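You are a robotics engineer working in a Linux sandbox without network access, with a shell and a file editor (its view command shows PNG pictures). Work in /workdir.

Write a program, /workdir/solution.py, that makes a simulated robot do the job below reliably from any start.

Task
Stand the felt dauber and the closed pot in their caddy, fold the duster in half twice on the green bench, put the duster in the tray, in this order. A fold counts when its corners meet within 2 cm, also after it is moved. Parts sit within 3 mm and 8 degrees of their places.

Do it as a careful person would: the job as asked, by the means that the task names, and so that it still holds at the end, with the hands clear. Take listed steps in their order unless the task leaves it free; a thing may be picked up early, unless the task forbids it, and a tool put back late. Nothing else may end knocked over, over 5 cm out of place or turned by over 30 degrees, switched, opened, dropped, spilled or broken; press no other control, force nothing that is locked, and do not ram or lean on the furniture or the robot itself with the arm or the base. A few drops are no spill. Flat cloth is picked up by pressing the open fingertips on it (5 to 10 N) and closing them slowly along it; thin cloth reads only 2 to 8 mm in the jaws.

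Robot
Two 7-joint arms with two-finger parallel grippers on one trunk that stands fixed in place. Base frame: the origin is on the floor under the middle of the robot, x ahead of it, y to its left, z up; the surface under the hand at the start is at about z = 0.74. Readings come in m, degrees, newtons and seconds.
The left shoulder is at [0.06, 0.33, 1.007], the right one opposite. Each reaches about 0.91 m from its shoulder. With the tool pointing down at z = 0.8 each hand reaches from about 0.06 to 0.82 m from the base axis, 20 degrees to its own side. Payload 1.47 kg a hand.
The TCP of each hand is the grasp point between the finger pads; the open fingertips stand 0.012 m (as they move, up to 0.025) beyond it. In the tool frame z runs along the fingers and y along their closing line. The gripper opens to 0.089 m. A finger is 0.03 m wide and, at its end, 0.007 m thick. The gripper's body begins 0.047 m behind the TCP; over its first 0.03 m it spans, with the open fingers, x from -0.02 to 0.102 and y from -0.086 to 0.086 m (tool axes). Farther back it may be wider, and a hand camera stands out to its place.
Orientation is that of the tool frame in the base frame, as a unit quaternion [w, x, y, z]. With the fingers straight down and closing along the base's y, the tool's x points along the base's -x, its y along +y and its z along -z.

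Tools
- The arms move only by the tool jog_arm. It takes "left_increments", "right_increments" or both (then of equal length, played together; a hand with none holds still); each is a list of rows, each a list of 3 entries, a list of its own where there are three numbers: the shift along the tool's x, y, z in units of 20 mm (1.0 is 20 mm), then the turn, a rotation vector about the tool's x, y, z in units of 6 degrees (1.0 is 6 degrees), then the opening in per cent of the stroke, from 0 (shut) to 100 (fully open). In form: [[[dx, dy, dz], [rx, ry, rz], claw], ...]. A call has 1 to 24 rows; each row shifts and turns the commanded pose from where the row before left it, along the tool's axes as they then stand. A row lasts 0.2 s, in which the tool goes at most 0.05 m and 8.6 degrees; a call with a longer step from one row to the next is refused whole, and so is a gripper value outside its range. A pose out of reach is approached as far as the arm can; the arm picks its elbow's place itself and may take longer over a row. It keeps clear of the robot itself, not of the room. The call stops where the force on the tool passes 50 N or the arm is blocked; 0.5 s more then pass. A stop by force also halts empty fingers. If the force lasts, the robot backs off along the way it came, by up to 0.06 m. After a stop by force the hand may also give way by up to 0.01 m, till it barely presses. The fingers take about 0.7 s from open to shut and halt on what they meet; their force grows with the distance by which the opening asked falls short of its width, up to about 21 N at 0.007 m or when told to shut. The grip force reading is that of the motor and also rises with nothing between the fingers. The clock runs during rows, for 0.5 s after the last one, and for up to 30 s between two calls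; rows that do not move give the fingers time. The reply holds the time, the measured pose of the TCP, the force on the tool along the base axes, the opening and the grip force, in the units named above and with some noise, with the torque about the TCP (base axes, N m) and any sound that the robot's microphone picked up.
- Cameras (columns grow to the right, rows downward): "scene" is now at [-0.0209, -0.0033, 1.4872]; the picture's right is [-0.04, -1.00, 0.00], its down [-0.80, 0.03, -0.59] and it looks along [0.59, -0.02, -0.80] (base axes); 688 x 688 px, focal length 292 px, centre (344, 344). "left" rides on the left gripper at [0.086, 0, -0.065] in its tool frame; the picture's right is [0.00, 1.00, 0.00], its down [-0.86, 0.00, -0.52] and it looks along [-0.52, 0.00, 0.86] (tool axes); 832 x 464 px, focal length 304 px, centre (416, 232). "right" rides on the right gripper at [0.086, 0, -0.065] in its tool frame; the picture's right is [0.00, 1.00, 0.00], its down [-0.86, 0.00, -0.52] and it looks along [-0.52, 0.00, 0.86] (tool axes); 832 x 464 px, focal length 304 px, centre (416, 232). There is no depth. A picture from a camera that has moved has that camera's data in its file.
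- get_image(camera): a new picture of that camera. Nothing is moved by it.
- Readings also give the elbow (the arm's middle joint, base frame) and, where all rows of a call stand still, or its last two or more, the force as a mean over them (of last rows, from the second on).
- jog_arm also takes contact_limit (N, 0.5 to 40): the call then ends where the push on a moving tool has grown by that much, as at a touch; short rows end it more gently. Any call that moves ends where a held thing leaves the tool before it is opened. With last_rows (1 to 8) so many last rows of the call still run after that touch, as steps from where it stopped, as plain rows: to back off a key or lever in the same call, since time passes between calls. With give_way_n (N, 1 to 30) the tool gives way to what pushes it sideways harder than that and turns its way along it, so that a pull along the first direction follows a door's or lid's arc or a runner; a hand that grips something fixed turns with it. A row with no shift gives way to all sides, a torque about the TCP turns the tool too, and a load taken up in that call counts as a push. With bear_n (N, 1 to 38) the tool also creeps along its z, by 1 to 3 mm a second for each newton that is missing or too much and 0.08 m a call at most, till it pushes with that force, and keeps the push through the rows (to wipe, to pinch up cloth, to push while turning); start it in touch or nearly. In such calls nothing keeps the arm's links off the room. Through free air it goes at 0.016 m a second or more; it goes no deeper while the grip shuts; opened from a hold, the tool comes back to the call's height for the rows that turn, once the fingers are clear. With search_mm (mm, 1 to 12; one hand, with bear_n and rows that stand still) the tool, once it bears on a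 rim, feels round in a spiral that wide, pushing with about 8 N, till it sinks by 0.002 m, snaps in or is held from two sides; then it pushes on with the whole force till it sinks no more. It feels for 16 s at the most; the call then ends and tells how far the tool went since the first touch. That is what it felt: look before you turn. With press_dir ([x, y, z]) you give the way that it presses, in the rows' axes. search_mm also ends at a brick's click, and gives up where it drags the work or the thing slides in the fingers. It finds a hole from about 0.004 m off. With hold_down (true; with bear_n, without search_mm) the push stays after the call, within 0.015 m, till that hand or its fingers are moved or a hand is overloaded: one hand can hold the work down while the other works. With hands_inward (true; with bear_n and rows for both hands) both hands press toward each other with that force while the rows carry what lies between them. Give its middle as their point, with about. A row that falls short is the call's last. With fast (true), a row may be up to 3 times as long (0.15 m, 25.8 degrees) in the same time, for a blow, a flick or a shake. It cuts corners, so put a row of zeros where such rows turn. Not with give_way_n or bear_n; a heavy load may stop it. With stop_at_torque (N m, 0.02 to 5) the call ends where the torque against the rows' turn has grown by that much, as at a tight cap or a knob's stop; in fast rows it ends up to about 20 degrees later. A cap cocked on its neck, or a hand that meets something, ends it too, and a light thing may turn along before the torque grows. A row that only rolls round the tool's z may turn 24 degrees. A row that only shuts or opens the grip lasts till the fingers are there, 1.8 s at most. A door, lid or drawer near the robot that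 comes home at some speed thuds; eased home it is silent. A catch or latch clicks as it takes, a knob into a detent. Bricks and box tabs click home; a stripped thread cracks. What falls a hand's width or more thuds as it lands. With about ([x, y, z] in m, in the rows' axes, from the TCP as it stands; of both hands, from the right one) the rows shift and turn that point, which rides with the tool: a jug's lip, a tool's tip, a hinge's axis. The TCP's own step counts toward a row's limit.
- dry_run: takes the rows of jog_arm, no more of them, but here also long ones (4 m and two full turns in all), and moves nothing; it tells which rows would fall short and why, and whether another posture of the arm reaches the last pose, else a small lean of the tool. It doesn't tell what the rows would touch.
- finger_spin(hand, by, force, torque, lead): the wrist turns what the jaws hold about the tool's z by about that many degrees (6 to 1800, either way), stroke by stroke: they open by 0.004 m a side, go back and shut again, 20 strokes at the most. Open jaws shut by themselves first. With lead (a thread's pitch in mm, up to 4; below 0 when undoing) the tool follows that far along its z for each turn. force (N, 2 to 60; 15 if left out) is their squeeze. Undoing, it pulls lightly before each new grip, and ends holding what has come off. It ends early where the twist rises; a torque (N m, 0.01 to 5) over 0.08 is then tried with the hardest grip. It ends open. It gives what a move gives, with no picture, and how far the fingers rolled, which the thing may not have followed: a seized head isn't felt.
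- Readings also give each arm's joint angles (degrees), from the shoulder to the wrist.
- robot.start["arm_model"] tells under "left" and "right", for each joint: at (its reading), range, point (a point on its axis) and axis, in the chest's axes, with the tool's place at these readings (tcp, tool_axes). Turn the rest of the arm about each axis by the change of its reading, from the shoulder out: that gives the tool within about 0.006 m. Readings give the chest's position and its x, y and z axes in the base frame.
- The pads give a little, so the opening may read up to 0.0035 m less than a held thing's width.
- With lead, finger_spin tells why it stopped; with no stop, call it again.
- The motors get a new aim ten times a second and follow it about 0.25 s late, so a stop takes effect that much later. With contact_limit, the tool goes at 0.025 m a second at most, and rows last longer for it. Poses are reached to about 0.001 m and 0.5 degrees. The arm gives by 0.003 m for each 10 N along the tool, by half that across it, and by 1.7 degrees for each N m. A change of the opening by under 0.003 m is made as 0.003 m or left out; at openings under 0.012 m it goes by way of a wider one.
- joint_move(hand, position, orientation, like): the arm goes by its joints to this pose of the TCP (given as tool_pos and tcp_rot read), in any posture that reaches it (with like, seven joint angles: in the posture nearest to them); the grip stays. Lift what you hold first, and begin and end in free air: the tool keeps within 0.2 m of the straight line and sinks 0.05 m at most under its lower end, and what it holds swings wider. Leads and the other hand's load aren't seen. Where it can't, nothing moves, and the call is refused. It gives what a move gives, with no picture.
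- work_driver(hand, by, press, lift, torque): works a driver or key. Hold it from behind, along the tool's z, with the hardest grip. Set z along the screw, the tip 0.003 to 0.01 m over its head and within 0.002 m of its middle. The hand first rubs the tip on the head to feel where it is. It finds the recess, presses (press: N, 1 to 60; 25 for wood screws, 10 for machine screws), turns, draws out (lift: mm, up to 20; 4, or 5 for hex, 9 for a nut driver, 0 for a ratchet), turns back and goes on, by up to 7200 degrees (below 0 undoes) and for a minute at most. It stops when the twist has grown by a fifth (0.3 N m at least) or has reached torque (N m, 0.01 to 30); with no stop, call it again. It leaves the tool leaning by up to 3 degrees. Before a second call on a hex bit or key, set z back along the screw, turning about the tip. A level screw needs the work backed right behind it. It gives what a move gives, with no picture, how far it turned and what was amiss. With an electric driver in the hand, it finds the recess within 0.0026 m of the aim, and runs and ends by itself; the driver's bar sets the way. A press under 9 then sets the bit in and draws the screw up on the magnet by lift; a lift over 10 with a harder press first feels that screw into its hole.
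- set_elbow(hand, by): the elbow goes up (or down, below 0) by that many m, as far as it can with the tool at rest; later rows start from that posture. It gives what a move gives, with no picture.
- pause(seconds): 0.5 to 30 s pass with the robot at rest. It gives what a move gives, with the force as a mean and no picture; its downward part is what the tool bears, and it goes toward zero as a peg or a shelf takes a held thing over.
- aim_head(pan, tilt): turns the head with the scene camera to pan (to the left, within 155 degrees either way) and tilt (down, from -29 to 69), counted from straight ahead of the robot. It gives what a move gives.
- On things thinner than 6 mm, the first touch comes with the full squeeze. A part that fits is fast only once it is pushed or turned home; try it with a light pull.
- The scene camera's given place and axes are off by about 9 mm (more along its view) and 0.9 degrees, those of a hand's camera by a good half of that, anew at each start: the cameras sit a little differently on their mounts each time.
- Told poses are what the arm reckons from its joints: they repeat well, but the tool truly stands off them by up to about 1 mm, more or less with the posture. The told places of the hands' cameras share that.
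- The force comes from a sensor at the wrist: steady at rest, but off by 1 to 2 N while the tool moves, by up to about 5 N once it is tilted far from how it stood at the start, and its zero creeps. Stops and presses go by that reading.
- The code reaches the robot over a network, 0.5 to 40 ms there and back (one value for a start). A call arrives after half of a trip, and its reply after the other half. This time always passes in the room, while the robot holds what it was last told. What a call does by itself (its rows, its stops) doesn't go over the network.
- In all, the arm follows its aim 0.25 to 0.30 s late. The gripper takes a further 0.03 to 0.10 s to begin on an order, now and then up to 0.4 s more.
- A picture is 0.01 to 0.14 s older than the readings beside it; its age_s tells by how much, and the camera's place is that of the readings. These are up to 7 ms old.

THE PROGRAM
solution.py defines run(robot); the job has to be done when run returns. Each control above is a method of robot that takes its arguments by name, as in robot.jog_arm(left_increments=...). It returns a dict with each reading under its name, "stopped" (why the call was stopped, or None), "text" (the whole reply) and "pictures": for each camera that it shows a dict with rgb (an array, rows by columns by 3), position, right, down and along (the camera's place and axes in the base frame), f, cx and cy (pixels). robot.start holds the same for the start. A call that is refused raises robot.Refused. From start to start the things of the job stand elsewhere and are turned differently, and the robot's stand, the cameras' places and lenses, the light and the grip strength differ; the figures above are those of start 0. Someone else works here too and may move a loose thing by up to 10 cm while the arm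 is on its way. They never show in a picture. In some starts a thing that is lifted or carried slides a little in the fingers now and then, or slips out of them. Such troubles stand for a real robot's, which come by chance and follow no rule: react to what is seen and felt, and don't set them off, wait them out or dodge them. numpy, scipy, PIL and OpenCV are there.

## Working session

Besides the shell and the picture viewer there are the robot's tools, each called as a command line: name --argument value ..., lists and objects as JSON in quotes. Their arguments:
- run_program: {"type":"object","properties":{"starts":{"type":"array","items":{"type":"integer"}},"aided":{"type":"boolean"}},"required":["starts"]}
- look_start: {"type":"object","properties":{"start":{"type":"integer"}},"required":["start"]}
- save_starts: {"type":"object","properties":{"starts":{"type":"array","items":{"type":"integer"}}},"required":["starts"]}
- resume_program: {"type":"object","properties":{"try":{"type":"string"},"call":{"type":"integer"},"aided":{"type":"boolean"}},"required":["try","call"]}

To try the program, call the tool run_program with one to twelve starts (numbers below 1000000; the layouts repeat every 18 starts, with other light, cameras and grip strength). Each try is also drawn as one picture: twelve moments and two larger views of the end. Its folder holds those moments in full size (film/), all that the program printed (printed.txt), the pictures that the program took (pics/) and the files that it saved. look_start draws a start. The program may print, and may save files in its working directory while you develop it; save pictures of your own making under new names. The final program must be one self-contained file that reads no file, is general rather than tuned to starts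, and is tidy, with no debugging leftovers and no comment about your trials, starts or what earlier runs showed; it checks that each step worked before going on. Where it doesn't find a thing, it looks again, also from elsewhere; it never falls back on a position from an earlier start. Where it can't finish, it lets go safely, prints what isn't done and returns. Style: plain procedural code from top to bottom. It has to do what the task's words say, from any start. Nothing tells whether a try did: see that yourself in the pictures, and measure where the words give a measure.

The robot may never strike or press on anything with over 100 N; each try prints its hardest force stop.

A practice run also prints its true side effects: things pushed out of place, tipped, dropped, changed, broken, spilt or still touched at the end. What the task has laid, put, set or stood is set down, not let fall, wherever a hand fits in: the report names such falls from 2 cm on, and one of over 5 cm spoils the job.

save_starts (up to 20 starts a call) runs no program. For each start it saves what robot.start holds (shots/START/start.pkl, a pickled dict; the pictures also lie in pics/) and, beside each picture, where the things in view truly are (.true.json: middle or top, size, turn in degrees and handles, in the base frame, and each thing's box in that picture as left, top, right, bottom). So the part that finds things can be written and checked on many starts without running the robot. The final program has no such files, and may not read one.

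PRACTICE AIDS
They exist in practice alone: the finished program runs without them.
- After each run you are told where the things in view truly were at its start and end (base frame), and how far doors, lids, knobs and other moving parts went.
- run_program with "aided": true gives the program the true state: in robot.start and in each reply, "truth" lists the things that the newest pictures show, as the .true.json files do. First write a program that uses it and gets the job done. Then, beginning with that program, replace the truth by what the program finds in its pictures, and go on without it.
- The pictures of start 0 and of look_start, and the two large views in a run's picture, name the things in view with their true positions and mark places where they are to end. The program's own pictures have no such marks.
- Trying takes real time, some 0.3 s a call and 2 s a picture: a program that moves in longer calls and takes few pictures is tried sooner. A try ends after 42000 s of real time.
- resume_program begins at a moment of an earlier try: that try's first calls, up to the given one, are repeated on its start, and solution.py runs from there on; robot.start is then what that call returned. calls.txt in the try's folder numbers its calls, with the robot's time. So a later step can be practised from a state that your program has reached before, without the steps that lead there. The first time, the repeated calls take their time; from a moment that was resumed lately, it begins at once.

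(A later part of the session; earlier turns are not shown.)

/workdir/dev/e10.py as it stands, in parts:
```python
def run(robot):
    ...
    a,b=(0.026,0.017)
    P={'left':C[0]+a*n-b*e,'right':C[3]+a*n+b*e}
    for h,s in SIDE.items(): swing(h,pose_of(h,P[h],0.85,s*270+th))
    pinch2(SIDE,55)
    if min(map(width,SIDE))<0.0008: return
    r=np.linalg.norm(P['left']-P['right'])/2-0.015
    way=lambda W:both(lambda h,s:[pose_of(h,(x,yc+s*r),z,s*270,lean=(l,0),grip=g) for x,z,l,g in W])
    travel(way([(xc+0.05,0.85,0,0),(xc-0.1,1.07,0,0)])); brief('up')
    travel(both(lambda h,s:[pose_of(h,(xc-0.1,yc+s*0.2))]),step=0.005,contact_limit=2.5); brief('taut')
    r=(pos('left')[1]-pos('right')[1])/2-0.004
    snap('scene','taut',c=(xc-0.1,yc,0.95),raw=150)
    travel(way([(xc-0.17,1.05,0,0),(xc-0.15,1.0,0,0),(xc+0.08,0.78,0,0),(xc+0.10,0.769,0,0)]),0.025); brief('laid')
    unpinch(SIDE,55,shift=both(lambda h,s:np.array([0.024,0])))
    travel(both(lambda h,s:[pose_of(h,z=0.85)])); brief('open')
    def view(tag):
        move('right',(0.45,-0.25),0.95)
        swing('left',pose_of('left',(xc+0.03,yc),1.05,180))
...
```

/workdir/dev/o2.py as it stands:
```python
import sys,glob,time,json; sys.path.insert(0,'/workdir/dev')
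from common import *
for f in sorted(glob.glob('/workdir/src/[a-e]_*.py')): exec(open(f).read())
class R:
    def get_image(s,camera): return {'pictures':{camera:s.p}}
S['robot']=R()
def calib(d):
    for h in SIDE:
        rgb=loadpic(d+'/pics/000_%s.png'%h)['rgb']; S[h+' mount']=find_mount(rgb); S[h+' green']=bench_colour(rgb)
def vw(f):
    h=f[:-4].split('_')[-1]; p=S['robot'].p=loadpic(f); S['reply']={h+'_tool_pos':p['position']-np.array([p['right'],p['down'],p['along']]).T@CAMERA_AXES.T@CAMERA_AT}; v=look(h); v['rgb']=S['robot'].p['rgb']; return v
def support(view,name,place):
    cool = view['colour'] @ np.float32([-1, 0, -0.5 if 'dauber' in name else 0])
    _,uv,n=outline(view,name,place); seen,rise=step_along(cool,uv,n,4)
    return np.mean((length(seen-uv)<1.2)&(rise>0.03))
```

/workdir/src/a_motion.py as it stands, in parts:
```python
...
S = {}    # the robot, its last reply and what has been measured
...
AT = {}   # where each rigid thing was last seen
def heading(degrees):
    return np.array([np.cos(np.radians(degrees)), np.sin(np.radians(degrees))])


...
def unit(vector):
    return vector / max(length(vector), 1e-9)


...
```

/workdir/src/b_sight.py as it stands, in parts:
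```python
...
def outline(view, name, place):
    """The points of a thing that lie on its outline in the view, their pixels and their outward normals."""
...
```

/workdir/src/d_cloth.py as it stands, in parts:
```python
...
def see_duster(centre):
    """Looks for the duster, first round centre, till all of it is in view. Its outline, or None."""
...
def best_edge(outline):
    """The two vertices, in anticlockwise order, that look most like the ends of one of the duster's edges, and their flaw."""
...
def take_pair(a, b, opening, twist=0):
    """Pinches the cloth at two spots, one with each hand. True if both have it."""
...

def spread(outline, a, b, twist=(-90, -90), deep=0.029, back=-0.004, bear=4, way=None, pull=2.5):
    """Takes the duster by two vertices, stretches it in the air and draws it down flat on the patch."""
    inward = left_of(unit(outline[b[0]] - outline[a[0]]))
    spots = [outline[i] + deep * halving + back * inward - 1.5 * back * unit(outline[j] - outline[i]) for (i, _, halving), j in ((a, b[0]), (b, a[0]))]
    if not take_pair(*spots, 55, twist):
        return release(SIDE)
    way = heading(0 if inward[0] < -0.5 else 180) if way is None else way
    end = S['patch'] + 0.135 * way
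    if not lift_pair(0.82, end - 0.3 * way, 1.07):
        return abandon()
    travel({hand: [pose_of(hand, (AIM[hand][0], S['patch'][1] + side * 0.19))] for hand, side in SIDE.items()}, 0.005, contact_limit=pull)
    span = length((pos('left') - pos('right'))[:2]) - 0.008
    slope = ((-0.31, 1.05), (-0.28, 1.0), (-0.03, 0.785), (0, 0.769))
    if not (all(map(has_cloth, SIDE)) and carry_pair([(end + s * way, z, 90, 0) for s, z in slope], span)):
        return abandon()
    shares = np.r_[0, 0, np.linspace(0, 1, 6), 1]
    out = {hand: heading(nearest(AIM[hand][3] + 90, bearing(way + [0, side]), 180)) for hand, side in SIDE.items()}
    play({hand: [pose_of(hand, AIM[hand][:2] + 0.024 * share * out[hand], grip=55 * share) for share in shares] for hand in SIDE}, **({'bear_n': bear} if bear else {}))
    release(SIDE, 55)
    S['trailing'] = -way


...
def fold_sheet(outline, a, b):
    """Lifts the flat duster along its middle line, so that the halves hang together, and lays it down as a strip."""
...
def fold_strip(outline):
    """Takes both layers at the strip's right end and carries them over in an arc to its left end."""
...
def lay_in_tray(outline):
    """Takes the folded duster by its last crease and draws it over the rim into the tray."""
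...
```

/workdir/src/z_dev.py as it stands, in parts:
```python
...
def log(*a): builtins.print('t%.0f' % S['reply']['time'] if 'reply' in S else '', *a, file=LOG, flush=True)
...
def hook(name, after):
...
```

```bash
cd /workdir; cat src/b_sight.py src/c_parts.py src/e_main.py src/z_dev.py src/mk.sh dev/resume.py dev/rep.py
```

```text
# ---------------------------------------------------------------- seeing

FOCAL, CENTRE = 303.6, np.array([415.5, 231.5])
CAMERA_AT = np.array([0.086, 0, -0.0645])
CAMERA_AXES = Rot.from_euler('y', -31.13, degrees=True).as_matrix() @ np.array([[0., -1, 0], [1, 0, 0], [0, 0, 1]])
# Edges of an open finger in the tool frame (mm): from, to, samples, side that is brighter.
FINGER_EDGES = [((16.25, -51.25, 9), (16.25, -51.25, -3), 8, -1), ((8.4, -58.1, -8), (8.4, -58.1, -23), 12, -1),
                ((15.57, -51, 10.29), (15.57, -48, 10.29), 5, 1), ((11, -44.4, 10.75), (-8, -44.4, 10.75), 10, 1),
                ((-14.28, -44.4, 5), (-14.28, -44.4, -21), 16, 1)]
# Colours as log(red / green), log(blue / green), log(green), less those of the green bench; and their spread.
CLAY = (0.60, -0.21, -0.15), (0.13, 0.13, 0.45)
WAX = (0.30, -0.38, 0.40), (0.10, 0.15, 0.35)
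PALE = (0.24, -0.09, 0.45), (0.08, 0.10, 0.35)
WALNUT = (0.37, -0.03, -0.40), (0.10, 0.10, 0.35)
BEECH = (0.37, -0.19, 0.30), (0.09, 0.10, 0.40)
GREEN = (0, 0, 0), (0.08, 0.10, 0.80)


def turned(profile):
    """Points on a turned part with this profile (height, radius in mm)."""
    a = np.linspace(0, 2 * np.pi, 48, endpoint=False)
    return np.vstack([np.c_[r * np.cos(a), r * np.sin(a), 0 * a + h] for h, r in profile]) / 1000


def block(length, breadth, height):
    """Points along the edges of a block that stands on the origin."""
    t = np.linspace(-0.46, 0.46, 20)
    edges = [np.c_[t, 0 * t + s] for s in (-0.5, 0.5)] + [np.c_[0 * t + s, t] for s in (-0.5, 0.5)]
    return np.vstack([np.c_[edge * [length, breadth], 0 * t + h] for edge in edges for h in (0, height)])


DAUBER = turned([(0, 10.5), (2, 12), (12.5, 12), (48, 10), (51, 8.5), (54, 5)])
# For each thing: its shape, its colour, its size across and the turn after which it looks the same.
THINGS = {'dauber': (DAUBER, PALE, 0.024, 0),
          'lying dauber': (DAUBER[:, [2, 1, 0]] + [-0.027, 0, 0.011], PALE, 0.024, 360),
          'pot': (turned([(0, 23.5), (1, 24.5), (37, 24.5), (38, 23.7)]), CLAY, 0.049, 0),
          'lid': (turned([(0, 28), (12, 28), (15, 24), (30, 9)]), CLAY, 0.056, 0),
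          'caddy': (block(0.135, 0.068, 0.016), WALNUT, 0.07, 180),
          'tray': (block(0.21, 0.21, 0.03), BEECH, 0.19, 90)}
# Where the foot of each part belongs, in the caddy's axes.
SEATS = {'dauber': (0.043, 0, 0.004), 'pot': (-0.0276, 0, 0.004), 'lid': (-0.0276, 0, 0.034)}
HOLE = 0.012  # depth of the caddy's holes


def sample(image, uv):
    uv = np.asarray(uv, np.float32)
    flat = uv.reshape(-1, uv.shape[-2], 2)
    return cv2.remap(image, flat, None, cv2.INTER_LINEAR, borderMode=cv2.BORDER_REPLICATE).reshape(uv.shape[:-1] + image.shape[2:])


def project(view, points):
    q = (points - view['at']) @ view['axes']
    return q[..., :2] / np.maximum(q[..., 2:], 1e-3) * FOCAL + CENTRE


def step_along(image, uv, normals, reach):
    """Where the image rises most steeply along each normal, and by how much."""
    s = np.arange(-reach, reach + 0.01, 0.25)
    line = uv[:, None] + normals[:, None] * s[:, None]
    rise = sample(image, line + 0.75 * normals[:, None]) - sample(image, line - 0.75 * normals[:, None])
    i, k = np.arange(len(uv)), np.clip(rise.argmax(1), 1, len(s) - 2)
    a, b, c = rise[i, k - 1], rise[i, k], rise[i, k + 1]
    return uv + normals * (s[k] + np.clip((a - c) / np.minimum(a - 2 * b + c, -1e-9) / 8, -0.25, 0.25))[:, None], b


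def mounted(mount):
    return {'at': CAMERA_AT + mount[:3], 'axes': Rot.from_rotvec(mount[3:]).as_matrix() @ CAMERA_AXES}


def find_mount(rgb):
    """How a hand camera truly sits on its gripper, from where it sees the open fingers."""
    lines = [(np.linspace(a, b, n) * [1, s, 1] / 1000, s * side) for s in (1, -1) for a, b, n, side in FINGER_EDGES]
    points = np.vstack([line for line, _ in lines])
    ahead = np.vstack([line + side * (line[1] - line[0]) / 4 for line, side in lines])

    def edges(mount):
        uv = project(mounted(mount), points)
        along = project(mounted(mount), ahead) - uv
        return uv, along[:, ::-1] * [1, -1] / np.linalg.norm(along, axis=1, keepdims=True)

    grey = cv2.GaussianBlur(rgb.astype(np.float32).mean(2), (0, 0), 0.8)
    soft = np.log(cv2.GaussianBlur(grey, (0, 0), 1.2) + 10)
    shifts = np.stack(np.meshgrid(*[np.arange(-0.016, 0.0161, 0.001)] * 3), -1).reshape(-1, 3)
    normals, scores = edges(np.zeros(6))[1], []
    for part in np.array_split(shifts, 4):
        uv = project(mounted(np.zeros(6)), points - part[:, None])
        scores.extend(np.clip(sample(soft, uv + 2.5 * normals) - sample(soft, uv - 2.5 * normals), -0.3, 0.3).mean(1))
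    mount = np.r_[shifts[np.argmax(scores)], 0, 0, 0]
    for reach in (5, 3, 2):
        uv, normals = edges(mount)
        seen, rise = step_along(grey, uv, normals, reach)
        miss = lambda m: np.r_[np.clip(rise / 8, 0, 1) * ((project(mounted(m), points) - seen) * normals).sum(1), 49 * m[3:]]
        mount = least_squares(miss, mount, loss='cauchy', f_scale=0.4, x_scale=[0.001] * 3 + [0.003] * 3).x
    return mount


def colours(rgb):
    log = np.log(cv2.GaussianBlur(rgb.astype(np.float32), (0, 0), 1.0) + 4)
    return np.dstack([log[..., 0] - log[..., 1], log[..., 2] - log[..., 1], log[..., 1]])


def like(colour, kind):
    return np.exp(-0.5 * (((colour - np.float32(kind[0])) / np.float32(kind[1])) ** 2).sum(-1))


def bench_colour(rgb):
    """The commonest colour among the least red ones."""
    pixels = colours(rgb)[::4, ::4].reshape(-1, 3)
    colour = np.median(pixels[pixels[:, 0] < np.percentile(pixels[:, 0], 10)], 0)
    for _ in range(3):
        colour = np.median(pixels[like(pixels - colour, GREEN) > 0.5], 0)
    return colour


def look(hand):
    """A new view from the hand's camera: its place, its axes and its colours."""
    picture = S['robot'].get_image(camera=hand)['pictures'][hand]
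    tool = np.array([picture['right'], picture['down'], picture['along']]).T @ CAMERA_AXES.T
    camera = mounted(S[hand + ' mount'])
    return {'at': pos(hand) + tool @ camera['at'], 'axes': tool @ camera['axes'],
            'colour': colours(picture['rgb']) - S[hand + ' green']}


def chart(view, image, centre, half, z, cell):
    """An image of the view, redrawn as a map of the plane at height z; and the places of the map's cells."""
    steps = np.arange(-half, half, cell)
    grid = np.stack(np.meshgrid(centre[0] + steps, centre[1] + steps, [z], indexing='ij'), -1)[:, :, 0]
    return cv2.remap(image, project(view, grid).astype(np.float32), None, cv2.INTER_LINEAR), grid


def placed(points, place):
    """A place is [x, y, z of the foot, turn]."""
    c, s = heading(place[3])
    return points @ np.array([[c, s, 0], [-s, c, 0], [0, 0, 1]]) + place[:3]


def outline(view, name, place):
    """The points of a thing that lie on its outline in the view, their pixels and their outward normals."""
    points = THINGS[name][0].copy()
    if abs(place[2] - BENCH - SEATS['pot'][2]) < 0.001:
        points[:, 2] = np.maximum(points[:, 2], HOLE)
    uv = project(view, placed(points, place))
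    hull = cv2.convexHull(uv.astype(np.float32))[:, 0].astype(float)
    normals = (np.roll(hull, -1, 0) - hull)[:, ::-1] * [1, -1]
    normals /= np.linalg.norm(normals, axis=1, keepdims=True) + 1e-9
    beyond = uv @ normals.T - (hull * normals).sum(1)
    on = beyond.max(1) > -0.25
    return points[on], uv[on], normals[beyond[on].argmax(1)]


def pixels_per_mm(view, place):
    return FOCAL / 1000 / max((place[:3] - view['at']) @ view['axes'][:, 2], 0.03)


def match(view, name, place):
    """How well the view shows that thing at that place, from below 0 to about 1."""
    _, uv, normals = outline(view, name, place)
    gap = 1.5 + 1.5 * pixels_per_mm(view, place)
    inside, outside = (like(sample(view['colour'], uv + s * gap * normals), THINGS[name][1]) ** 0.25 for s in (-1, 1))
    seen = (np.abs(uv - CENTRE) < CENTRE).all(1)
    score = np.mean(seen * np.minimum(inside, 2 * (inside - outside)).clip(-0.5))
    if name in ('pot', 'lid'):
        top = placed(turned([(33 if name == 'pot' else 18, 11)]), place)
        colour = sample(view['colour'], project(view, top))
        wax = np.mean(like(colour, WAX) > like(colour, CLAY))
        score *= np.clip(3 * wax if name == 'pot' else 1 - 3 * wax, 0.2, 1)
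    return score


def fit(view, name, place):
    """Moves the place till the thing's outline lies on the edges of the picture."""
    free = [0, 1, 3] if THINGS[name][3] else [0, 1]
    place, scale = np.array(place, float), pixels_per_mm(view, np.array(place))
    cool = view['colour'] @ np.float32([-1, 0, -0.5 if 'dauber' in name else 0])
    for reach in (3 + 7 * scale, 2 + 3 * scale, 2.5):
        points, uv, normals = outline(view, name, place)
        seen, rise = step_along(cool, uv, normals, reach)
        weight = np.clip(rise / 0.06, 0, 1) * (np.abs(uv - CENTRE) < CENTRE - 3).all(1)

        def miss(x):
            trial = place.copy()
            trial[free] += x[:-1]
            return np.r_[weight * (((project(view, placed(points, trial)) - seen) * normals).sum(1) + x[-1]), 2 * x[-1], 0.01 * x[:-1]]

        place[free] += least_squares(miss, np.zeros(len(free) + 1), loss='soft_l1', f_scale=0.5, x_scale=[0.001, 0.001, 1, 1][:len(free) + 1]).x[:-1]
    return place


def orient_caddy(view, place):
    """Of the caddy's two ways round, the one that puts its small hole on a dark spot, or the one known already."""
    if 'caddy' in AT:
        return np.r_[place[:3], nearest(place[3], AT['caddy'][3], 180)]
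    rings = np.array([turned([(16, radius)]) + [SEATS['dauber'][0], 0, 0] for radius in (9, 17)])
    ways = [place, place + [0, 0, 0, 180]]
    return max(ways, key=lambda way: np.diff(sample(view['colour'], project(view, placed(rings, way)))[..., 2].mean(1))[0])


def find(view, name, centre, half, foot=BENCH):
    """The place of a thing within half metres of centre, or None."""
    points, colour, size, period = THINGS[name]
    likeness = like(view['colour'], colour) ** 0.5
    if name == 'pot':
        likeness = np.maximum(likeness, like(view['colour'], WAX) ** 0.5)
    likeness, grid = chart(view, likeness, centre, half + size, foot + points[:, 2].max() / 2, 0.002)
    blob = cv2.GaussianBlur(likeness, (0, 0), size / 0.006) - 0.7 * cv2.GaussianBlur(likeness, (0, 0), size / 0.0025)
    peaks = np.argwhere((blob == cv2.dilate(blob, np.ones((9, 9)))) & (blob > 0.03) & (np.abs(grid[..., :2] - centre[:2]) < half + size / 2).all(-1))
    best = (0.5, None)
    for spot in [grid[i, j] for i, j in sorted(peaks, key=lambda p: -blob[tuple(p)])[:5]] + [centre]:
        shifts = np.arange(-3, 4) * size / 10 if period else [0]
        trials = [np.r_[spot[:2] + [dx, dy], foot, turn] for turn in range(0, max(period, 1), 15) for dx in shifts for dy in shifts]
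        place = fit(view, name, fit(view, name, max(trials, key=lambda t: match(view, name, t))))
        best = max(best, (match(view, name, place), place), key=lambda b: b[0])
    return orient_caddy(view, best[1]) if name == 'caddy' and best[1] is not None else best[1]


def find_bench(view):
    """The green bench's near edge (x) and left edge (y)."""
    green, grid = chart(view, (like(view['colour'], GREEN) > 0.2).astype(np.uint8), (0.5, 0), 0.7, BENCH, 0.002)
    green = cv2.morphologyEx(green, cv2.MORPH_OPEN, np.ones((5, 5), np.uint8))
    _, labels, stats, _ = cv2.connectedComponentsWithStats(green)
    bench = labels == 1 + stats[1:, cv2.CC_STAT_AREA].argmax()
    near = np.where(bench, grid[..., 0], 9).min(0)
    left = np.where(bench, grid[..., 1], -9).max(1)
    return np.array([np.percentile(near[near < 9], 30) + 0.008, np.percentile(left[left > -9], 70) - 0.011])


# ---------------------------------------------------------------- dauber, pot and lid

# For each part: the height of the grip over its foot, its width there and the opening to come down with.
GRIPS = {'dauber': (0.047, 0.019, 50), 'pot': (0.041, 0.049, 80), 'lid': (0.045, 0.018, 50)}
YAW = {'left': 255, 'right': -90}


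def survey(names, first=0):
    """Looks over the bench, stretch by stretch, till these things are found. True if all are."""
    park('left')
    missing = set(names)
    for offset in np.roll([(0.15, -0.44), (0.1, -0.56), (0.2, -0.26), (0.36, -0.42), (0.06, -0.36), (0.3, -0.6)], -first, 0):
        spot = S['corner'] + offset
        hover('right', (max(spot[0], 0.32), spot[1]), 1.05, -90, 100)
        view = look('right')
        for name in sorted(missing):
            place = find(view, name, spot, 0.2)
            if place is not None:
                AT[name] = place
                missing.remove(name)
        if not missing:
            return True
    return False


def inspect(hand, name, yaw):
    """Comes nearer to a part and finds it anew, till it is where it was expected. True if it is."""
    for z in (0.95, 0.87, 0.87, 0.87):
        hover(hand, AT[name][:2], z, yaw, 100)
        place = find(look(hand), name, AT[name], 0.04, AT[name][2])
        if place is None:
            return False
        shift, AT[name] = length((place - AT[name])[:2]), place
        if z < 0.9 and shift < 0.008:
            return True
    return False


def seat_of(name):
    return placed(np.array(SEATS[name]), AT['caddy'])


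def others(name=None):
    """Points on the rigid things besides this one."""
    return np.vstack([placed(THINGS[other][0], AT[other]) for other in AT if other != name])


def choose_grip(name):
    """A hand that reaches the part and its seat, and a yaw at which the fingers have room."""
    near = others(name) - AT[name][:3]
    near = near[near[:, 2] > 0.02, :2]
    choices = []
    for hand in ('right', 'left'):
        for turn in (0, -30, 30, -60, 60, -90):
            yaw = YAW[hand] + turn
            crowd = np.sum((abs(near @ heading(yaw)) < 0.022) & (abs(near @ heading(yaw + 90)) < GRIPS[name][2] / 200 * STROKE + 0.02))
            lean = sum(length(leaned(hand, pose_of(hand, spot[:2], BENCH + 0.05, yaw, (0, 0)))[4:6]) for spot in (AT[name], seat_of(name)))
            choices.append((lean + crowd, len(choices), hand, yaw))
    return min(choices)[2:]


def holds(hand, name):
    return abs(width(hand) - GRIPS[name][1]) < 0.006


def pick(hand, name):
    """Comes down on a standing part and grips it. True if it is held."""
    height, _, opening = GRIPS[name]
    move(hand, AT[name][:2], AT[name][2] + height + 0.05, grip=opening, rest=1)
    if move(hand, z=AT[name][2] + height, lean=(0, 0), step=0.005, contact_limit=4):
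        move(hand, grip=0)
    return holds(hand, name)


def let_go(hand, name):
    move(hand, grip=(GRIPS[name][1] + 0.014) / STROKE * 100, rest=1)
    rise(hand, 0.86)


def carry(hand, name, spot):
    """Carries the held part just over what is in the way, to above a spot. True if it is still held."""
    points, way = others(name), spot[:2] - AIM[hand][:2]
    along = np.clip((points[:, :2] - AIM[hand][:2]) @ unit(way), 0, length(way))
    in_way = length(points[:, :2] - AIM[hand][:2] - np.outer(along, unit(way))) < THINGS[name][2] / 2 + 0.012
    z = np.max(points[in_way, 2], initial=spot[2] + 0.012) + 0.012 + GRIPS[name][0]
    travel({hand: [pose_of(hand, z=z), pose_of(hand, spot[:2], z, YAW[hand], (0, 0))]}, step=0.02, rest=1)
    return holds(hand, name)


def insert(hand, name):
    """Lowers the held part into its seat, feeling for it if need be. True if it has sunk in."""
    home = seat_of(name)[2] + GRIPS[name][0]
    if move(hand, z=home - 0.006, step=0.005, contact_limit=4):
        return False
    if pos(hand)[2] < home + 0.016:
        play({hand: [AIM[hand]] * 8}, bear_n=10)
        if pos(hand)[2] > home + 0.003:
            play({hand: [AIM[hand]] * 3}, bear_n=10, search_mm=6)
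    return pos(hand)[2] < home + 0.003


def seated(hand, name):
    """Looks at the caddy from above. True if the part is seen in its seat."""
    for _ in range(2):
        hover(hand, seat_of('pot')[:2] / 2 + seat_of('dauber')[:2] / 2, 0.9, YAW[hand], 100)
        view = look(hand)
        caddy = find(view, 'caddy', AT['caddy'], 0.04)
        if caddy is not None:
            AT['caddy'] = caddy
            seat = seat_of(name)
            place = find(view, name, seat, 0.02, seat[2])
            if place is not None:
                AT[name] = place
            return place is not None and length(place[:2] - seat[:2]) < 0.004
        if not survey(['caddy']):
            return False
    return False


def stow(name):
    """Brings a part to its seat. True once it is seen there."""
    for attempt in range(6):
        hand, yaw = choose_grip(name)
        park(OTHER[hand])
        if seated(hand, name):
            return True
        if not inspect(hand, name, yaw):
            survey([name], attempt)
            continue
        start = AT[name].copy()
        if pick(hand, name) and carry(hand, name, seat_of(name)) and not insert(hand, name) and carry(hand, name, start):
            move(hand, z=start[2] + GRIPS[name][0] - 0.01, step=0.005, contact_limit=4)
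        let_go(hand, name)
    return seated(hand, name)


# ---------------------------------------------------------------- the job

def begin(robot):
    S.update(robot=robot, reply=robot.start, model=robot.start['arm_model'], chest=np.array(robot.start['chest position']))
    AT.clear()
    for hand, side in SIDE.items():
        picture = robot.start['pictures'][hand]['rgb']
        S[hand + ' mount'], S[hand + ' green'] = find_mount(picture), bench_colour(picture)
        yaw = bearing(pos(hand) - shoulder(hand)) + side * (robot.start[hand + '_joint angles'][6] + 170)
        AIM[hand] = np.array([0, 0, 0, yaw, 0, 0, 100.])
        AIM[hand] = measured(hand)


def run(robot):
    begin(robot)
    hover('left', (0.42, 0.42), 1.08, 270)
    S['corner'] = find_bench(look('left'))
    if not survey(['caddy', 'dauber', 'pot', 'lid', 'tray']):
        return
    for name in ('dauber', 'pot', 'lid'):
        if not stow(name):
            print('Not done:', name)
    mark_out()
    outline = fold_duster()
    if outline is not None:
        lay_in_tray(outline)
        see_duster(AT['tray'][:2])
    park('right')


# ================= development hooks
import functools, builtins, traceback, time
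LOG = open('log.txt', 'w')
def log(*a): builtins.print('t%.0f' % S['reply']['time'] if 'reply' in S else '', *a, file=LOG, flush=True)
TN = {'dauber': 'felt dauber', 'lying dauber': 'felt dauber', 'pot': 'turned pot', 'lid': 'turned lid'}
TRUE = {}
def _upd(r):
    t = r.get('truth')
    if isinstance(t, dict): t = t.get('things', t)
    for x in t or []: TRUE[x['name']] = x
def mm(v): return '(' + ' '.join('%.0f' % (1000 * x) for x in v) + ')'
def tpos(name):
    t = TRUE.get(TN.get(name, name))
    return None if t is None else np.array((t.get('centre') or t['top'])[:2])
def tstate(name):
    t = TRUE.get(TN.get(name, name))
    return '' if t is None or 'foot_top_z' not in t else '%s foot %.1f tilt %s' % (mm(t['centre'][:2]), t['foot_top_z'][0] * 1000, t['tilt'])
def gaps():
    t = TRUE.get('duster')
    if t is None: return ''
    C = np.array(t['own_corners']); d = lambda i, j: np.linalg.norm(C[i] - C[j]) * 1000
    return 'gaps 01 %.0f 23 %.0f 03 %.0f 12 %.0f 02 %.0f 13 %.0f top %.0f open %.2f ' % (d(0, 1), d(2, 3), d(0, 3), d(1, 2), d(0, 2), d(1, 3), t['top_z'] * 1000, t['lies_open']) + ''.join(mm(c) for c in C)
class Spy:
    def __init__(self, r): self.r = r; self.start = r.start; self.Refused = r.Refused; _upd(r.start)
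    def __getattr__(self, k):
        f = getattr(self.r, k)
        def g(**kw):
            try: r = f(**kw)
            except self.Refused as e: log('  REFUSED', k, str(e)[:150]); raise
            _upd(r)
            if k == 'get_image': S['pic'] = r['pictures'][kw['camera']]
            if r.get('stopped') and 'as much as was asked' not in r['stopped']: log('  STOP', k, r['stopped'][:160])
            if 'out of reach' in r.get('text', ''): log('  SHORT', [l[-90:] for l in r['text'].split('\n') if 'out of reach' in l][:1], {h: AIM[h].round(2).tolist() for h in SIDE if h + '_increments' in kw})
            if 'search_mm' in kw: log('  SEARCH from', [mm(pos(h)) for h in SIDE if h + '_increments' in kw])
            return r
        return g
def hook(name, after):
    if name not in globals(): return
    f = globals()[name]
    @functools.wraps(f)
    def g(*a, **k):
        r = f(*a, **k)
        try: after(r, *a, **k)
        except Exception: log('hook', name, traceback.format_exc()[-300:])
        return r
    globals()[name] = g
def _find(r, view, name, *a, **k):
    t = tpos(name)
    log(' find', name, None if r is None else '%s %.0f sc%.2f err%s' % (mm(r[:2]), r[3], match(view, name, r), mm(r[:2] - t) if t is not None else ''), tstate(name) if r is None or (t is not None and length(r[:2] - t) > 0.004) else '')
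hook('find', _find)
hook('swing', lambda r, h, p: r or log('  NOSWING', h, p.round(2).tolist()))
for _n in ('pick', 'carry', 'insert', 'seated'):
    hook(_n, lambda r, h, name, *a, _n=_n: log(_n, h, name, r, mm(pos(h)), 'w%.1f' % (width(h) * 1000), 'F', np.round(S['reply'][h + '_force']).tolist(), tstate(name)))
hook('stow', lambda r, name: log('STOW', name, r))
hook('find_bench', lambda r, v: log('bench', mm(r), mm(np.array(TRUE['green bench']['top'][:2]) + [-0.34, 0.64]) if 'green bench' in TRUE else ''))
import pickle
DBG = []; DATA = []
def tile(im, tag):
    cv2.putText(im, str(tag), (4, 16), 0, 0.5, (255, 255, 255), 1)
    DBG.append(im)
    r = DBG + [np.zeros_like(im)] * (-len(DBG) % 6)
    cv2.imwrite('dbg.jpg', np.vstack([np.hstack(r[k:k + 6]) for k in range(0, len(r), 6)]))
def _trace(r, view, centre, z):
    if r is None: return log(' trace None')
    c = (r.min(0) + r.max(0)) / 2; half = 0.2 if np.ptp(r, axis=0).max() > 0.22 else 0.125; cell = half / 150
    im = np.ascontiguousarray(chart(view, S['pic']['rgb'], c, half, z, cell)[0][:300, :300][::-1, ::-1, ::-1])
    px = lambda p: tuple(int(round(v)) for v in (299 - (p[:2] - c + half) / cell)[::-1])
    t = TRUE.get('duster')
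    for k, q in enumerate(np.array(t['own_corners']) if t else []):
        cv2.circle(im, px(q), 2, (255, 0, 0), 1); cv2.putText(im, str(k), px(q), 0, 0.45, (255, 60, 60), 1)
    a, b, flaw = best_edge(r)
    if a: cv2.line(im, px(r[a[0]]), px(r[b[0]]), (0, 0, 255), 1)
    m, stray = sides_of(r)
    txt = 'A%.2f f%.1f %.0fx%.0f s%.0f' % (area(r) / EDGE ** 2, flaw, *(1000 * np.sort(length(m[:2] - m[2:]))), 1000 * stray)
    tile(im, 't%.0f ' % S['reply']['time'] + txt); log(' trace', txt, gaps())
    DATA.append(dict(view={k: view[k] for k in ('at', 'axes')}, rgb=S['pic']['rgb'], outline=r, truth=t, time=S['reply']['time'], green={h: S[h + ' green'] for h in SIDE}, AT=dict(AT), corner=S['corner'], AIM=dict(AIM), S={k: v for k, v in S.items() if k not in ('robot', 'reply', 'pic')}))
    pickle.dump(DATA, open('data.pkl', 'wb'))
hook('trace_duster', _trace)
def state(): return ' | '.join('%s w%.1f' % (mm(pos(h)), width(h) * 1000) for h in SIDE)
for _n in ('pinch', 'pinch_edge', 'lift_pair', 'take_pair', 'abandon', 'drape'):
    hook(_n, lambda r, *a, _n=_n, **k: log(' ' + _n, r, state()))
for _n in ('spread', 'shake_out', 'fold_sheet', 'fold_strip', 'lay_in_tray'):
    hook(_n, lambda r, *a, _n=_n: log(_n.upper()))
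hook('lift_pair', lambda r, *a: log('   hang', gaps().split('open')[-1]))
hook('mark_out', lambda r: log('patch', mm(S['patch']), mm(S['corner'])))
_run = run
def run(robot):
    try: _run(Spy(robot))
    except Exception: log(traceback.format_exc()); raise
#!/bin/sh
cd /workdir/src
if [ "$1" = final ]; then cat [a-e]_*.py > ../solution.py; else cat [a-e]_*.py z_*.py $1 > ../solution.py; fi
python3 -m pyflakes ../solution.py 2>/dev/null || python3 -m py_compile ../solution.py
# resume.py RUN K EXPERIMENT : builds a solution.py that goes on from the K-th look at the duster
from o2 import *
import pickle,re,os,base64
run_,k,exp=sys.argv[1],int(sys.argv[2]),sys.argv[3]
d='/workdir/runs/'+run_; D=pickle.load(open(d+'/data.pkl','rb'))[k]
if 'S' in D: st=D['S']; aim=D['AIM']
else:
    calib(d); s0,_=load(int(run_.split('start')[1])%18); AT.update(D['AT']); S['corner']=D['corner']; mark_out()
    st={k:v for k,v in S.items() if k!='robot'}; st.update(model=s0['arm_model'],chest=np.array(s0['chest position']),trailing=np.zeros(2))
    aim={'left':np.r_[S['patch']+[0,0.09],1.12,270,0,0,100],'right':np.array([0.42,-0.56,1.06,-150,0,0,100])}
def plain(v): return {k:plain(x) for k,x in v.items()} if isinstance(v,dict) else ('np',v.tolist()) if isinstance(v,np.ndarray) else v
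code='''
def _un(v): return {k:_un(x) for k,x in v.items()} if isinstance(v,dict) else np.array(v[1]) if isinstance(v,tuple) and v[0]=='np' else v
def _run(robot):
    S.update(_un(%r)); AT.update(_un(%r)); AIM.update(_un(%r)); S['robot']=robot; S['reply']=robot.pause(seconds=0.5)
    experiment()
'''%(plain(st),plain(D['AT']),plain(aim))
open('/workdir/solution.py','w').write(''.join(open(f).read() for f in sorted(glob.glob('/workdir/src/[a-ez]_*.py')))+code+open('/workdir/dev/'+exp).read())
compile(open('/workdir/solution.py').read(),'s','exec')
print([l[:60] for l in open(d+'/calls.txt') if 'get_image' in l and abs(float(re.findall(r'[\d.]+',l)[1])-D['time'])<1.5])
import sys,glob,cv2,numpy as np
ims=[]
for d in sorted(glob.glob('/workdir/runs/%s_*'%sys.argv[1])):
    if len(sys.argv)>2 and d.split('start')[1] not in sys.argv[2:]: continue
    im=cv2.imread(d+'/dbg.jpg')
    if im is None: continue
    cv2.putText(im,d.split('start')[1],(4,290),0,1,(0,255,255),2); ims.append(im)
im=np.vstack(ims); k=min(0.85,2000/im.shape[0])
cv2.imwrite('/workdir/dev/v.jpg',cv2.resize(im,None,fx=k,fy=k,interpolation=cv2.INTER_AREA))
```

resume_program --try "033_start20" --call 115 --aided true

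```text
start 20: the program ran to its end; ended at 612 s after 190 calls; force stops 0; side effects: none; picture: runs/034_start20/film.png
truly, at the start (base frame, m): caddy middle [0.46, -0.245, 0.748], turned -75.0 degrees; turned pot middle [0.45, -0.071, 0.759], turned 76.0 degrees; turned lid middle [0.348, -0.209, 0.756], turned -109.0 degrees; felt dauber middle [0.335, -0.069, 0.767], turned -178.0 degrees; duster middle [0.507, 0.125, 0.756], its own corners [[0.525, 0.175, 0.741], [0.609, 0.163, 0.755], [0.42, 0.036, 0.741], [0.459, 0.19, 0.741]], 27% lying open; green bench top [0.64, -0.32, 0.74], turned 180.0 degrees; tray top [0.649, -0.207, 0.745], turned -81.0 degrees; maple pillar middle [0.412, -0.373, 0.822], turned -90.0 degrees; maple pillar middle [0.412, -0.421, 0.822], turned -90.0 degrees; vane wheel middle [0.578, -0.43, 0.763], turned -90.0 degrees; tray middle [0.649, -0.207, 0.755], turned -81.0 degrees; maple pillar middle [0.412, -0.469, 0.822], turned -90.0 degrees; maple pillar middle [0.412, -0.517, 0.822], turned -90.0 degrees; red candle middle [0.358, -0.373, 0.78], turned -90.0 degrees; red candle middle [0.358, -0.421, 0.78], turned -90.0 degrees; pillar rack middle [0.385, -0.445, 0.752], turned -90.0 degrees
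truly, at the end (base frame, m): caddy middle [0.46, -0.245, 0.748], turned -74.0 degrees; turned pot middle [0.453, -0.217, 0.763], turned 78.0 degrees; turned lid middle [0.454, -0.217, 0.79], turned -108.0 degrees; felt dauber middle [0.471, -0.286, 0.771], turned -178.0 degrees; duster middle [0.359, 0.112, 0.744], its own corners [[0.326, -0.082, 0.754], [0.477, 0.111, 0.741], [0.321, 0.259, 0.741], [0.489, 0.084, 0.749]], 42% lying open; green bench top [0.64, -0.32, 0.74], turned 180.0 degrees; tray top [0.649, -0.207, 0.745], turned -81.0 degrees; maple pillar middle [0.412, -0.517, 0.822], turned -90.0 degrees; maple pillar middle [0.412, -0.469, 0.822], turned -90.0 degrees; maple pillar middle [0.412, -0.421, 0.822], turned -90.0 degrees; turned tree middle [0.358, -0.596, 0.783], turned -90.0 degrees; red candle middle [0.358, -0.517, 0.78], turned -90.0 degrees; turned tree middle [0.358, -0.643, 0.783], turned -90.0 degrees; red candle middle [0.358, -0.469, 0.78], turned -90.0 degrees; maple pillar middle [0.412, -0.373, 0.822], turned -90.0 degrees; fan shaft middle [0.358, -0.784, 0.825], turned -90.0 degrees
truly, parts that move: postal carton right bottom flap turns from 90 (shut) to 0 (open) degrees: -0 at the start, -0 to -0 on the way, -0 at the end; postal carton back bottom flap turns from 90 (shut) to 0 (open) degrees: 0 at the start, 0 to 0 on the way, 0 at the end; postal carton right wall turns from 90 (shut) to 0 (open) degrees: 2 at the start, 2 to 2 on the way, 2 at the end; postal carton back wall turns from 90 (shut) to 0 (open) degrees: 178 at the start, 178 to 178 on the way, 178 at the end; postal carton back top flap turns from 90 (shut) to 0 (open) degrees: 0 at the start, 0 to 0 on the way, 0 at the end; postal carton front bottom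 flap turns from 90 (shut) to 0 (open) degrees: 0 at the start, 0 to 0 on the way, 0 at the end; postal carton left bottom flap turns from 90 (shut) to 0 (open) degrees: 0 at the start, 0 to 0 on the way, 0 at the end; postal carton left wall turns from 90 (shut) to 0 (open) degrees: 2 at the start, 2 to 2 on the way, 2 at the end
```

```bash
cd /workdir; python3 dev/rep.py 034; cut -c1-220 runs/034*/log.txt
```

```text
t198  trace A0.87 f1.5 279x297 s48 gaps 01 255 23 264 03 206 12 292 02 335 13 378 top 763 open 0.84 (369 215 743)(616 277 752)(612 -15 741)(349 10 741)
t198 == V2
t224  pinch True (599 252 766) w8.1 | (595 17 766) w7.2
t224  take_pair True (599 252 766) w8.1 | (595 17 766) w7.2
t230  lift_pair True (316 221 1067) w2.0 | (314 -9 1067) w2.0
t230    hang  0.20 (300 240 793)(322 230 1040)(332 -14 1023)(270 -30 795)
t242 SPREAD
t254  trace A1.00 f1.8 309x314 s13 gaps 01 302 23 302 03 303 12 291 02 429 13 418 top 754 open 0.98 (325 267 741)(627 261 749)(635 -30 741)(333 -36 751)
t254 == V2
t275  pinch False (344 236 766) w0.0 | (348 -9 766) w2.0
t275  take_pair False (344 236 766) w0.0 | (348 -9 766) w2.0
t280 SPREAD
t292  trace A0.97 f2.5 305x311 s58 gaps 01 304 23 298 03 260 12 303 02 414 13 410 top 755 open 0.94 (321 230 741)(624 259 748)(631 -44 741)(333 -30 750)
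t292 == V2
t321  pinch True (597 241 769) w5.5 | (360 215 766) w3.5
t321  take_pair True (597 241 769) w5.5 | (360 215 766) w3.5
t328  lift_pair True (644 226 1068) w2.0 | (641 -4 1062) w3.2
t328    hang  0.16 (626 -3 1035)(634 237 1036)(665 246 775)(631 -37 833)
t339 SPREAD
t352  trace A0.95 f1.4 300x302 s87 gaps 01 267 23 304 03 270 12 300 02 391 13 414 top 756 open 0.91 (329 -17 741)(322 250 752)(622 242 741)(595 -61 751)
t352 == V2air
t378  pinch True (605 214 766) w7.5 | (588 -32 766) w2.0
t378  take_pair True (605 214 766) w7.5 | (588 -32 766) w2.0
t385  lift_pair True (315 228 1067) w2.0 | (315 -17 1066) w2.0
t385    hang  0.22 (265 -82 804)(276 213 758)(335 229 1039)(323 -25 1040)
t396 hook spread Traceback (most recent call last):
  File "solution.py", line 943, in g
    try: after(r, *a, **k)
         ~~~~~^^^^^^^^^^^^
TypeError: <lambda>() got an unexpected keyword argument 'bear'

t408  trace A1.02 f0.8 313x314 s8 gaps 01 306 23 306 03 310 12 307 02 434 13 433 top 752 open 0.99 (336 -67 750)(356 238 751)(662 220 741)(645 -85 749)
t408 == V2air
t427   STOP jog_arm stopped in row 8 (left hand): the held thing left the tool; the commanded pose is now the measured one
t430  pinch True (620 -69 767) w7.2 | (371 -51 767) w8.7
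t430  take_pair True (620 -69 767) w7.2 | (371 -51 767) w8.7
t430   STOP jog_arm stopped in row 13 (left hand): the held thing left the tool; the commanded pose is now the measured one
t433  lift_pair False (659 78 972) w0.0 | (454 -61 972) w1.7
t433    hang  0.40 (438 -74 928)(315 29 750)(599 143 741)(559 15 751)
t448  drape None (420 560 1060) w88.4 | (369 105 860) w26.4
t448  abandon None (420 560 1060) w88.4 | (369 105 860) w26.4
t448 hook spread Traceback (most recent call last):
  File "solution.py", line 943, in g
    try: after(r, *a, **k)
         ~~~~~^^^^^^^^^^^^
TypeError: <lambda>() got an unexpected keyword argument 'bear'

t460  trace A0.30 f4.3 119x223 s133 gaps 01 69 23 105 03 174 12 202 02 217 13 130 top 787 open 0.28 (389 105 742)(424 46 742)(603 140 741)(553 49 753)
t460 == V3
t481  pinch True (582 114 766) w2.0 | (381 133 768) w3.2
t481  take_pair True (582 114 766) w2.0 | (381 133 768) w3.2
t488  lift_pair True (645 208 1066) w2.0 | (645 4 1065) w3.2
t488    hang  0.24 (661 3 1025)(614 75 846)(624 210 1037)(683 162 974)
t502 hook spread Traceback (most recent call last):
  File "solution.py", line 943, in g
    try: after(r, *a, **k)
         ~~~~~^^^^^^^^^^^^
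TypeError: <lambda>() got an unexpected keyword argument 'twist'

t515  trace A0.41 f2.1 176x221 s143 gaps 01 185 23 260 03 190 12 233 02 289 13 28 top 771 open 0.41 (364 -63 741)(496 67 741)(323 223 741)(517 50 749)
t515 == V3
t534  pinch True (344 230 767) w3.2 | (343 -56 768) w9.6
t534  take_pair True (344 230 767) w3.2 | (343 -56 768) w9.6
t541  lift_pair True (644 248 1067) w3.2 | (644 -35 1066) w4.1
t541    hang  0.18 (665 -55 1051)(650 117 879)(635 238 1044)(679 81 892)
t552 hook spread Traceback (most recent call last):
  File "solution.py", line 943, in g
    try: after(r, *a, **k)
         ~~~~~^^^^^^^^^^^^
TypeError: <lambda>() got an unexpected keyword argument 'twist'

t564  trace A0.42 f2.7 137x228 s170 gaps 01 228 23 243 03 219 12 219 02 333 13 26 top 769 open 0.41 (348 -83 754)(485 99 741)(326 249 741)(498 77 748)
t564 == V3
t582  pinch True (339 257 768) w6.7 | (346 -57 766) w3.2
t582  take_pair True (339 257 768) w6.7 | (346 -57 766) w3.2
t589  lift_pair True (646 264 1064) w3.2 | (643 -53 1066) w3.2
t589    hang  0.19 (657 -68 1054)(640 115 890)(631 248 1043)(672 87 902)
t601 hook spread Traceback (most recent call last):
  File "solution.py", line 943, in g
    try: after(r, *a, **k)
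         ~~~~~^^^^^^^^^^^^
TypeError: <lambda>() got an unexpected keyword argument 'twist'

t612  trace A0.43 f3.3 140x228 s162 gaps 01 245 23 243 03 233 12 215 02 341 13 31 top 770 open 0.42 (326 -82 754)(477 111 741)(321 259 741)(489 84 749)
```

View /workdir/dev/v.jpg

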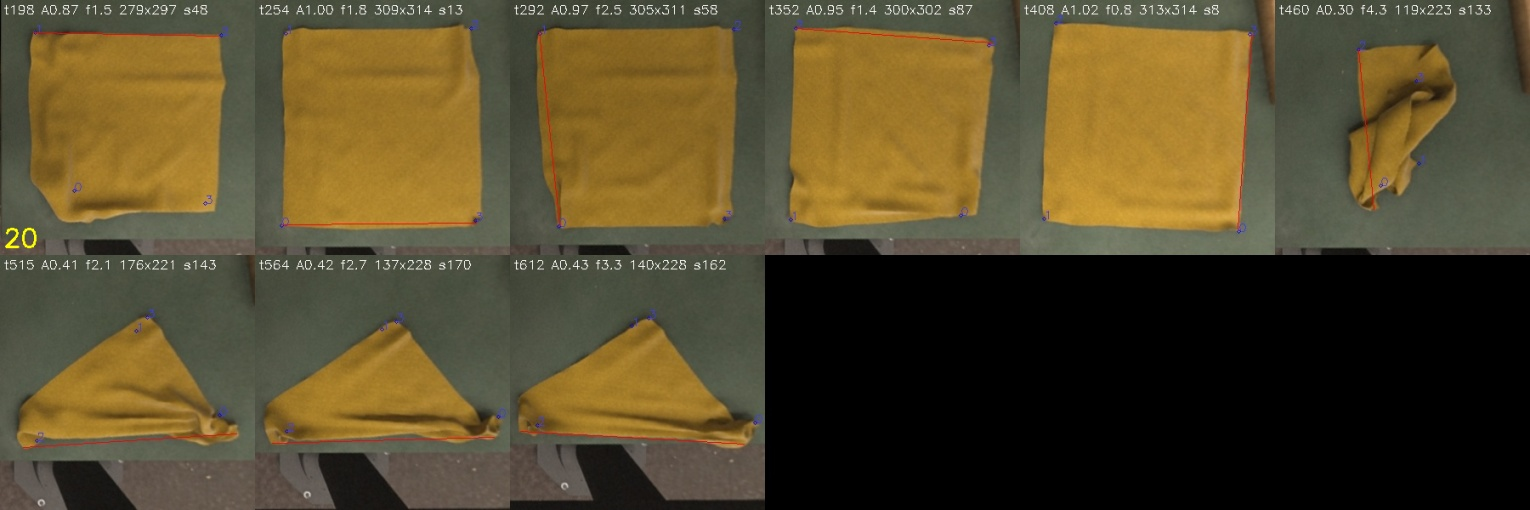

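```bash
cd /workdir; python3 - <<'E'
import re
p='src/d_cloth.py'; s=open(p).read()
s=s.replace("def spread(outline, a, b, twist=(-90, -90), deep=0.029, back=-0.004, bear=4, way=None, pull=2.5):","def spread(outline, a, b):")
s=s.replace("spots = [outline[i] + deep * halving + back * inward - 1.5 * back * unit(outline[j] - outline[i])","spots = [outline[i] + 0.029 * halving - 0.004 * inward + 0.006 * unit(outline[j] - outline[i])")
s=s.replace("take_pair(*spots, 55, twist)","take_pair(*spots, 55, -90)")
s=s.replace(" if way is None else way","").replace("contact_limit=pull","contact_limit=2.5").replace(", **({'bear_n': bear} if bear else {}))",")")
open(p,'w').write(s)
p='src/z_dev.py'; s=open(p).read()
s=s.replace("hook(_n, lambda r, *a, _n=_n: log(_n.upper()))","hook(_n, lambda r, *a, _n=_n, **k: log(_n.upper()))")
open(p,'w').write(s)
E
cat > dev/x2.py <<'E'
def experiment():
    o=see_duster(S['patch']); S['trailing']=heading(180); a,b,f=best_edge(o)
    fold_sheet(o,a,b)
    o=see_duster(S['patch']); fold_strip(o)
    o=see_duster(S['patch']); lay_in_tray(o)
    see_duster(AT['tray'][:2])
E
cd dev; python3 resume.py 034_start20 4 x2.py; nproc; python3 -c "import mujoco" 
```

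```text
['209 407.6 s get_image\n']
2
```

resume_program --try "034_start20" --call 209 --aided true

```text
start 20: the program ran to its end; ended at 514 s after 54 calls; force stops 1, the hardest at 50 N; side effects: none; picture: runs/035_start20/film.png
truly, at the start (base frame, m): caddy middle [0.46, -0.245, 0.748], turned -75.0 degrees; turned pot middle [0.45, -0.071, 0.759], turned 76.0 degrees; turned lid middle [0.348, -0.209, 0.756], turned -109.0 degrees; felt dauber middle [0.335, -0.069, 0.767], turned -178.0 degrees; duster middle [0.507, 0.125, 0.756], its own corners [[0.525, 0.175, 0.741], [0.609, 0.163, 0.755], [0.42, 0.036, 0.741], [0.459, 0.19, 0.741]], 27% lying open; green bench top [0.64, -0.32, 0.74], turned 180.0 degrees; tray top [0.649, -0.207, 0.745], turned -81.0 degrees; maple pillar middle [0.412, -0.373, 0.822], turned -90.0 degrees; maple pillar middle [0.412, -0.421, 0.822], turned -90.0 degrees; vane wheel middle [0.578, -0.43, 0.763], turned -90.0 degrees; tray middle [0.649, -0.207, 0.755], turned -81.0 degrees; maple pillar middle [0.412, -0.469, 0.822], turned -90.0 degrees; maple pillar middle [0.412, -0.517, 0.822], turned -90.0 degrees; red candle middle [0.358, -0.373, 0.78], turned -90.0 degrees; red candle middle [0.358, -0.421, 0.78], turned -90.0 degrees; pillar rack middle [0.385, -0.445, 0.752], turned -90.0 degrees
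truly, at the end (base frame, m): caddy middle [0.46, -0.245, 0.748], turned -74.0 degrees; turned pot middle [0.453, -0.217, 0.763], turned 78.0 degrees; turned lid middle [0.454, -0.217, 0.79], turned -108.0 degrees; felt dauber middle [0.471, -0.286, 0.771], turned -178.0 degrees; duster middle [0.652, -0.216, 0.753], its own corners [[0.706, -0.133, 0.755], [0.721, -0.159, 0.756], [0.693, -0.136, 0.757], [0.712, -0.149, 0.755]], 23% lying open; green bench top [0.64, -0.32, 0.74], turned 180.0 degrees; tray top [0.658, -0.248, 0.745], turned -75.0 degrees; postal carton back bottom flap middle [0.391, 0.65, 0.751], turned to 0.0 degrees (shut 90.0, open 0.0); postal carton right wall middle [0.48, 0.62, 0.744], turned to 2.0 degrees (shut 90.0, open 0.0); postal carton back wall middle [0.48, 0.65, 0.751], turned to 178.0 degrees (shut 90.0, open 0.0); red tape gun middle [0.504, 0.45, 0.769], turned 0.0 degrees; postal carton back top flap middle [0.569, 0.65, 0.751], turned to 0.0 degrees (shut 90.0, open 0.0); tray middle [0.658, -0.248, 0.755], turned -75.0 degrees; postal carton front bottom flap middle [0.391, 0.8, 0.742], turned to 0.0 degrees (shut 90.0, open 0.0); postal carton left bottom flap middle [0.395, 0.83, 0.748], turned to 0.0 degrees (shut 90.0, open 0.0); postal carton left wall middle [0.48, 0.83, 0.748], turned to 2.0 degrees (shut 90.0, open 0.0)
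truly, parts that move: postal carton right wall turns from 90 (shut) to 0 (open) degrees: 2 at the start, 2 to 2 on the way, 2 at the end; postal carton back top flap turns from 90 (shut) to 0 (open) degrees: 0 at the start, 0 to 0 on the way, 0 at the end; postal carton back wall turns from 90 (shut) to 0 (open) degrees: 178 at the start, 178 to 178 on the way, 178 at the end; postal carton back bottom flap turns from 90 (shut) to 0 (open) degrees: 0 at the start, 0 to 0 on the way, 0 at the end; postal carton front bottom flap turns from 90 (shut) to 0 (open) degrees: 0 at the start, 0 to 0 on the way, 0 at the end; postal carton left bottom flap turns from 90 (shut) to 0 (open) degrees: 0 at the start, 0 to 0 on the way, 0 at the end; postal carton left wall turns from 90 (shut) to 0 (open) degrees: 2 at the start, 2 to 2 on the way, 2 at the end; postal carton left top flap turns from 90 (shut) to 0 (open) degrees: 0 at the start, 0 to 0 on the way, 0 at the end
```

```bash
cd /workdir; python3 dev/rep.py 035; cut -c1-220 runs/035*/log.txt
```

```text
t406  trace A0.95 f2.0 303x305 s53 gaps 01 271 23 284 03 272 12 305 02 391 13 408 top 756 open 0.92 (332 -40 745)(395 223 752)(685 129 741)(586 -137 749)
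t427  pinch True (622 -13 766) w2.0 | (365 70 766) w2.0
t427  take_pair True (622 -13 766) w2.0 | (365 70 766) w2.0
t434  lift_pair True (557 241 919) w2.0 | (558 -30 920) w2.0
t434    hang  0.09 (560 -49 774)(533 -45 759)(551 254 756)(562 240 765)
t440 FOLD_SHEET
t451  trace A0.51 f0.6 157x317 s8 gaps 01 22 23 20 03 292 12 312 02 308 13 297 top 758 open 0.50 (439 -58 758)(452 -64 741)(481 247 744)(470 232 750)
t462  pinch_edge True (385 -21 766) w6.4 | (420 -560 1060) w88.7
t472 FOLD_STRIP
t478  trace A0.28 f9.1 164x165 s16 gaps 01 29 23 20 03 33 12 24 02 23 13 20 top 765 open 0.26 (464 255 743)(470 237 765)(481 240 744)(471 224 750)
t494  pinch_edge True (419 560 1060) w88.7 | (396 145 766) w5.5
t508 LAY_IN_TRAY
t514  trace A0.23 f10.4 140x155 s68 gaps 01 30 23 23 03 17 12 36 02 13 13 13 top 782 open 0.23 (706 -133 755)(721 -159 756)(693 -136 757)(712 -149 755)
```

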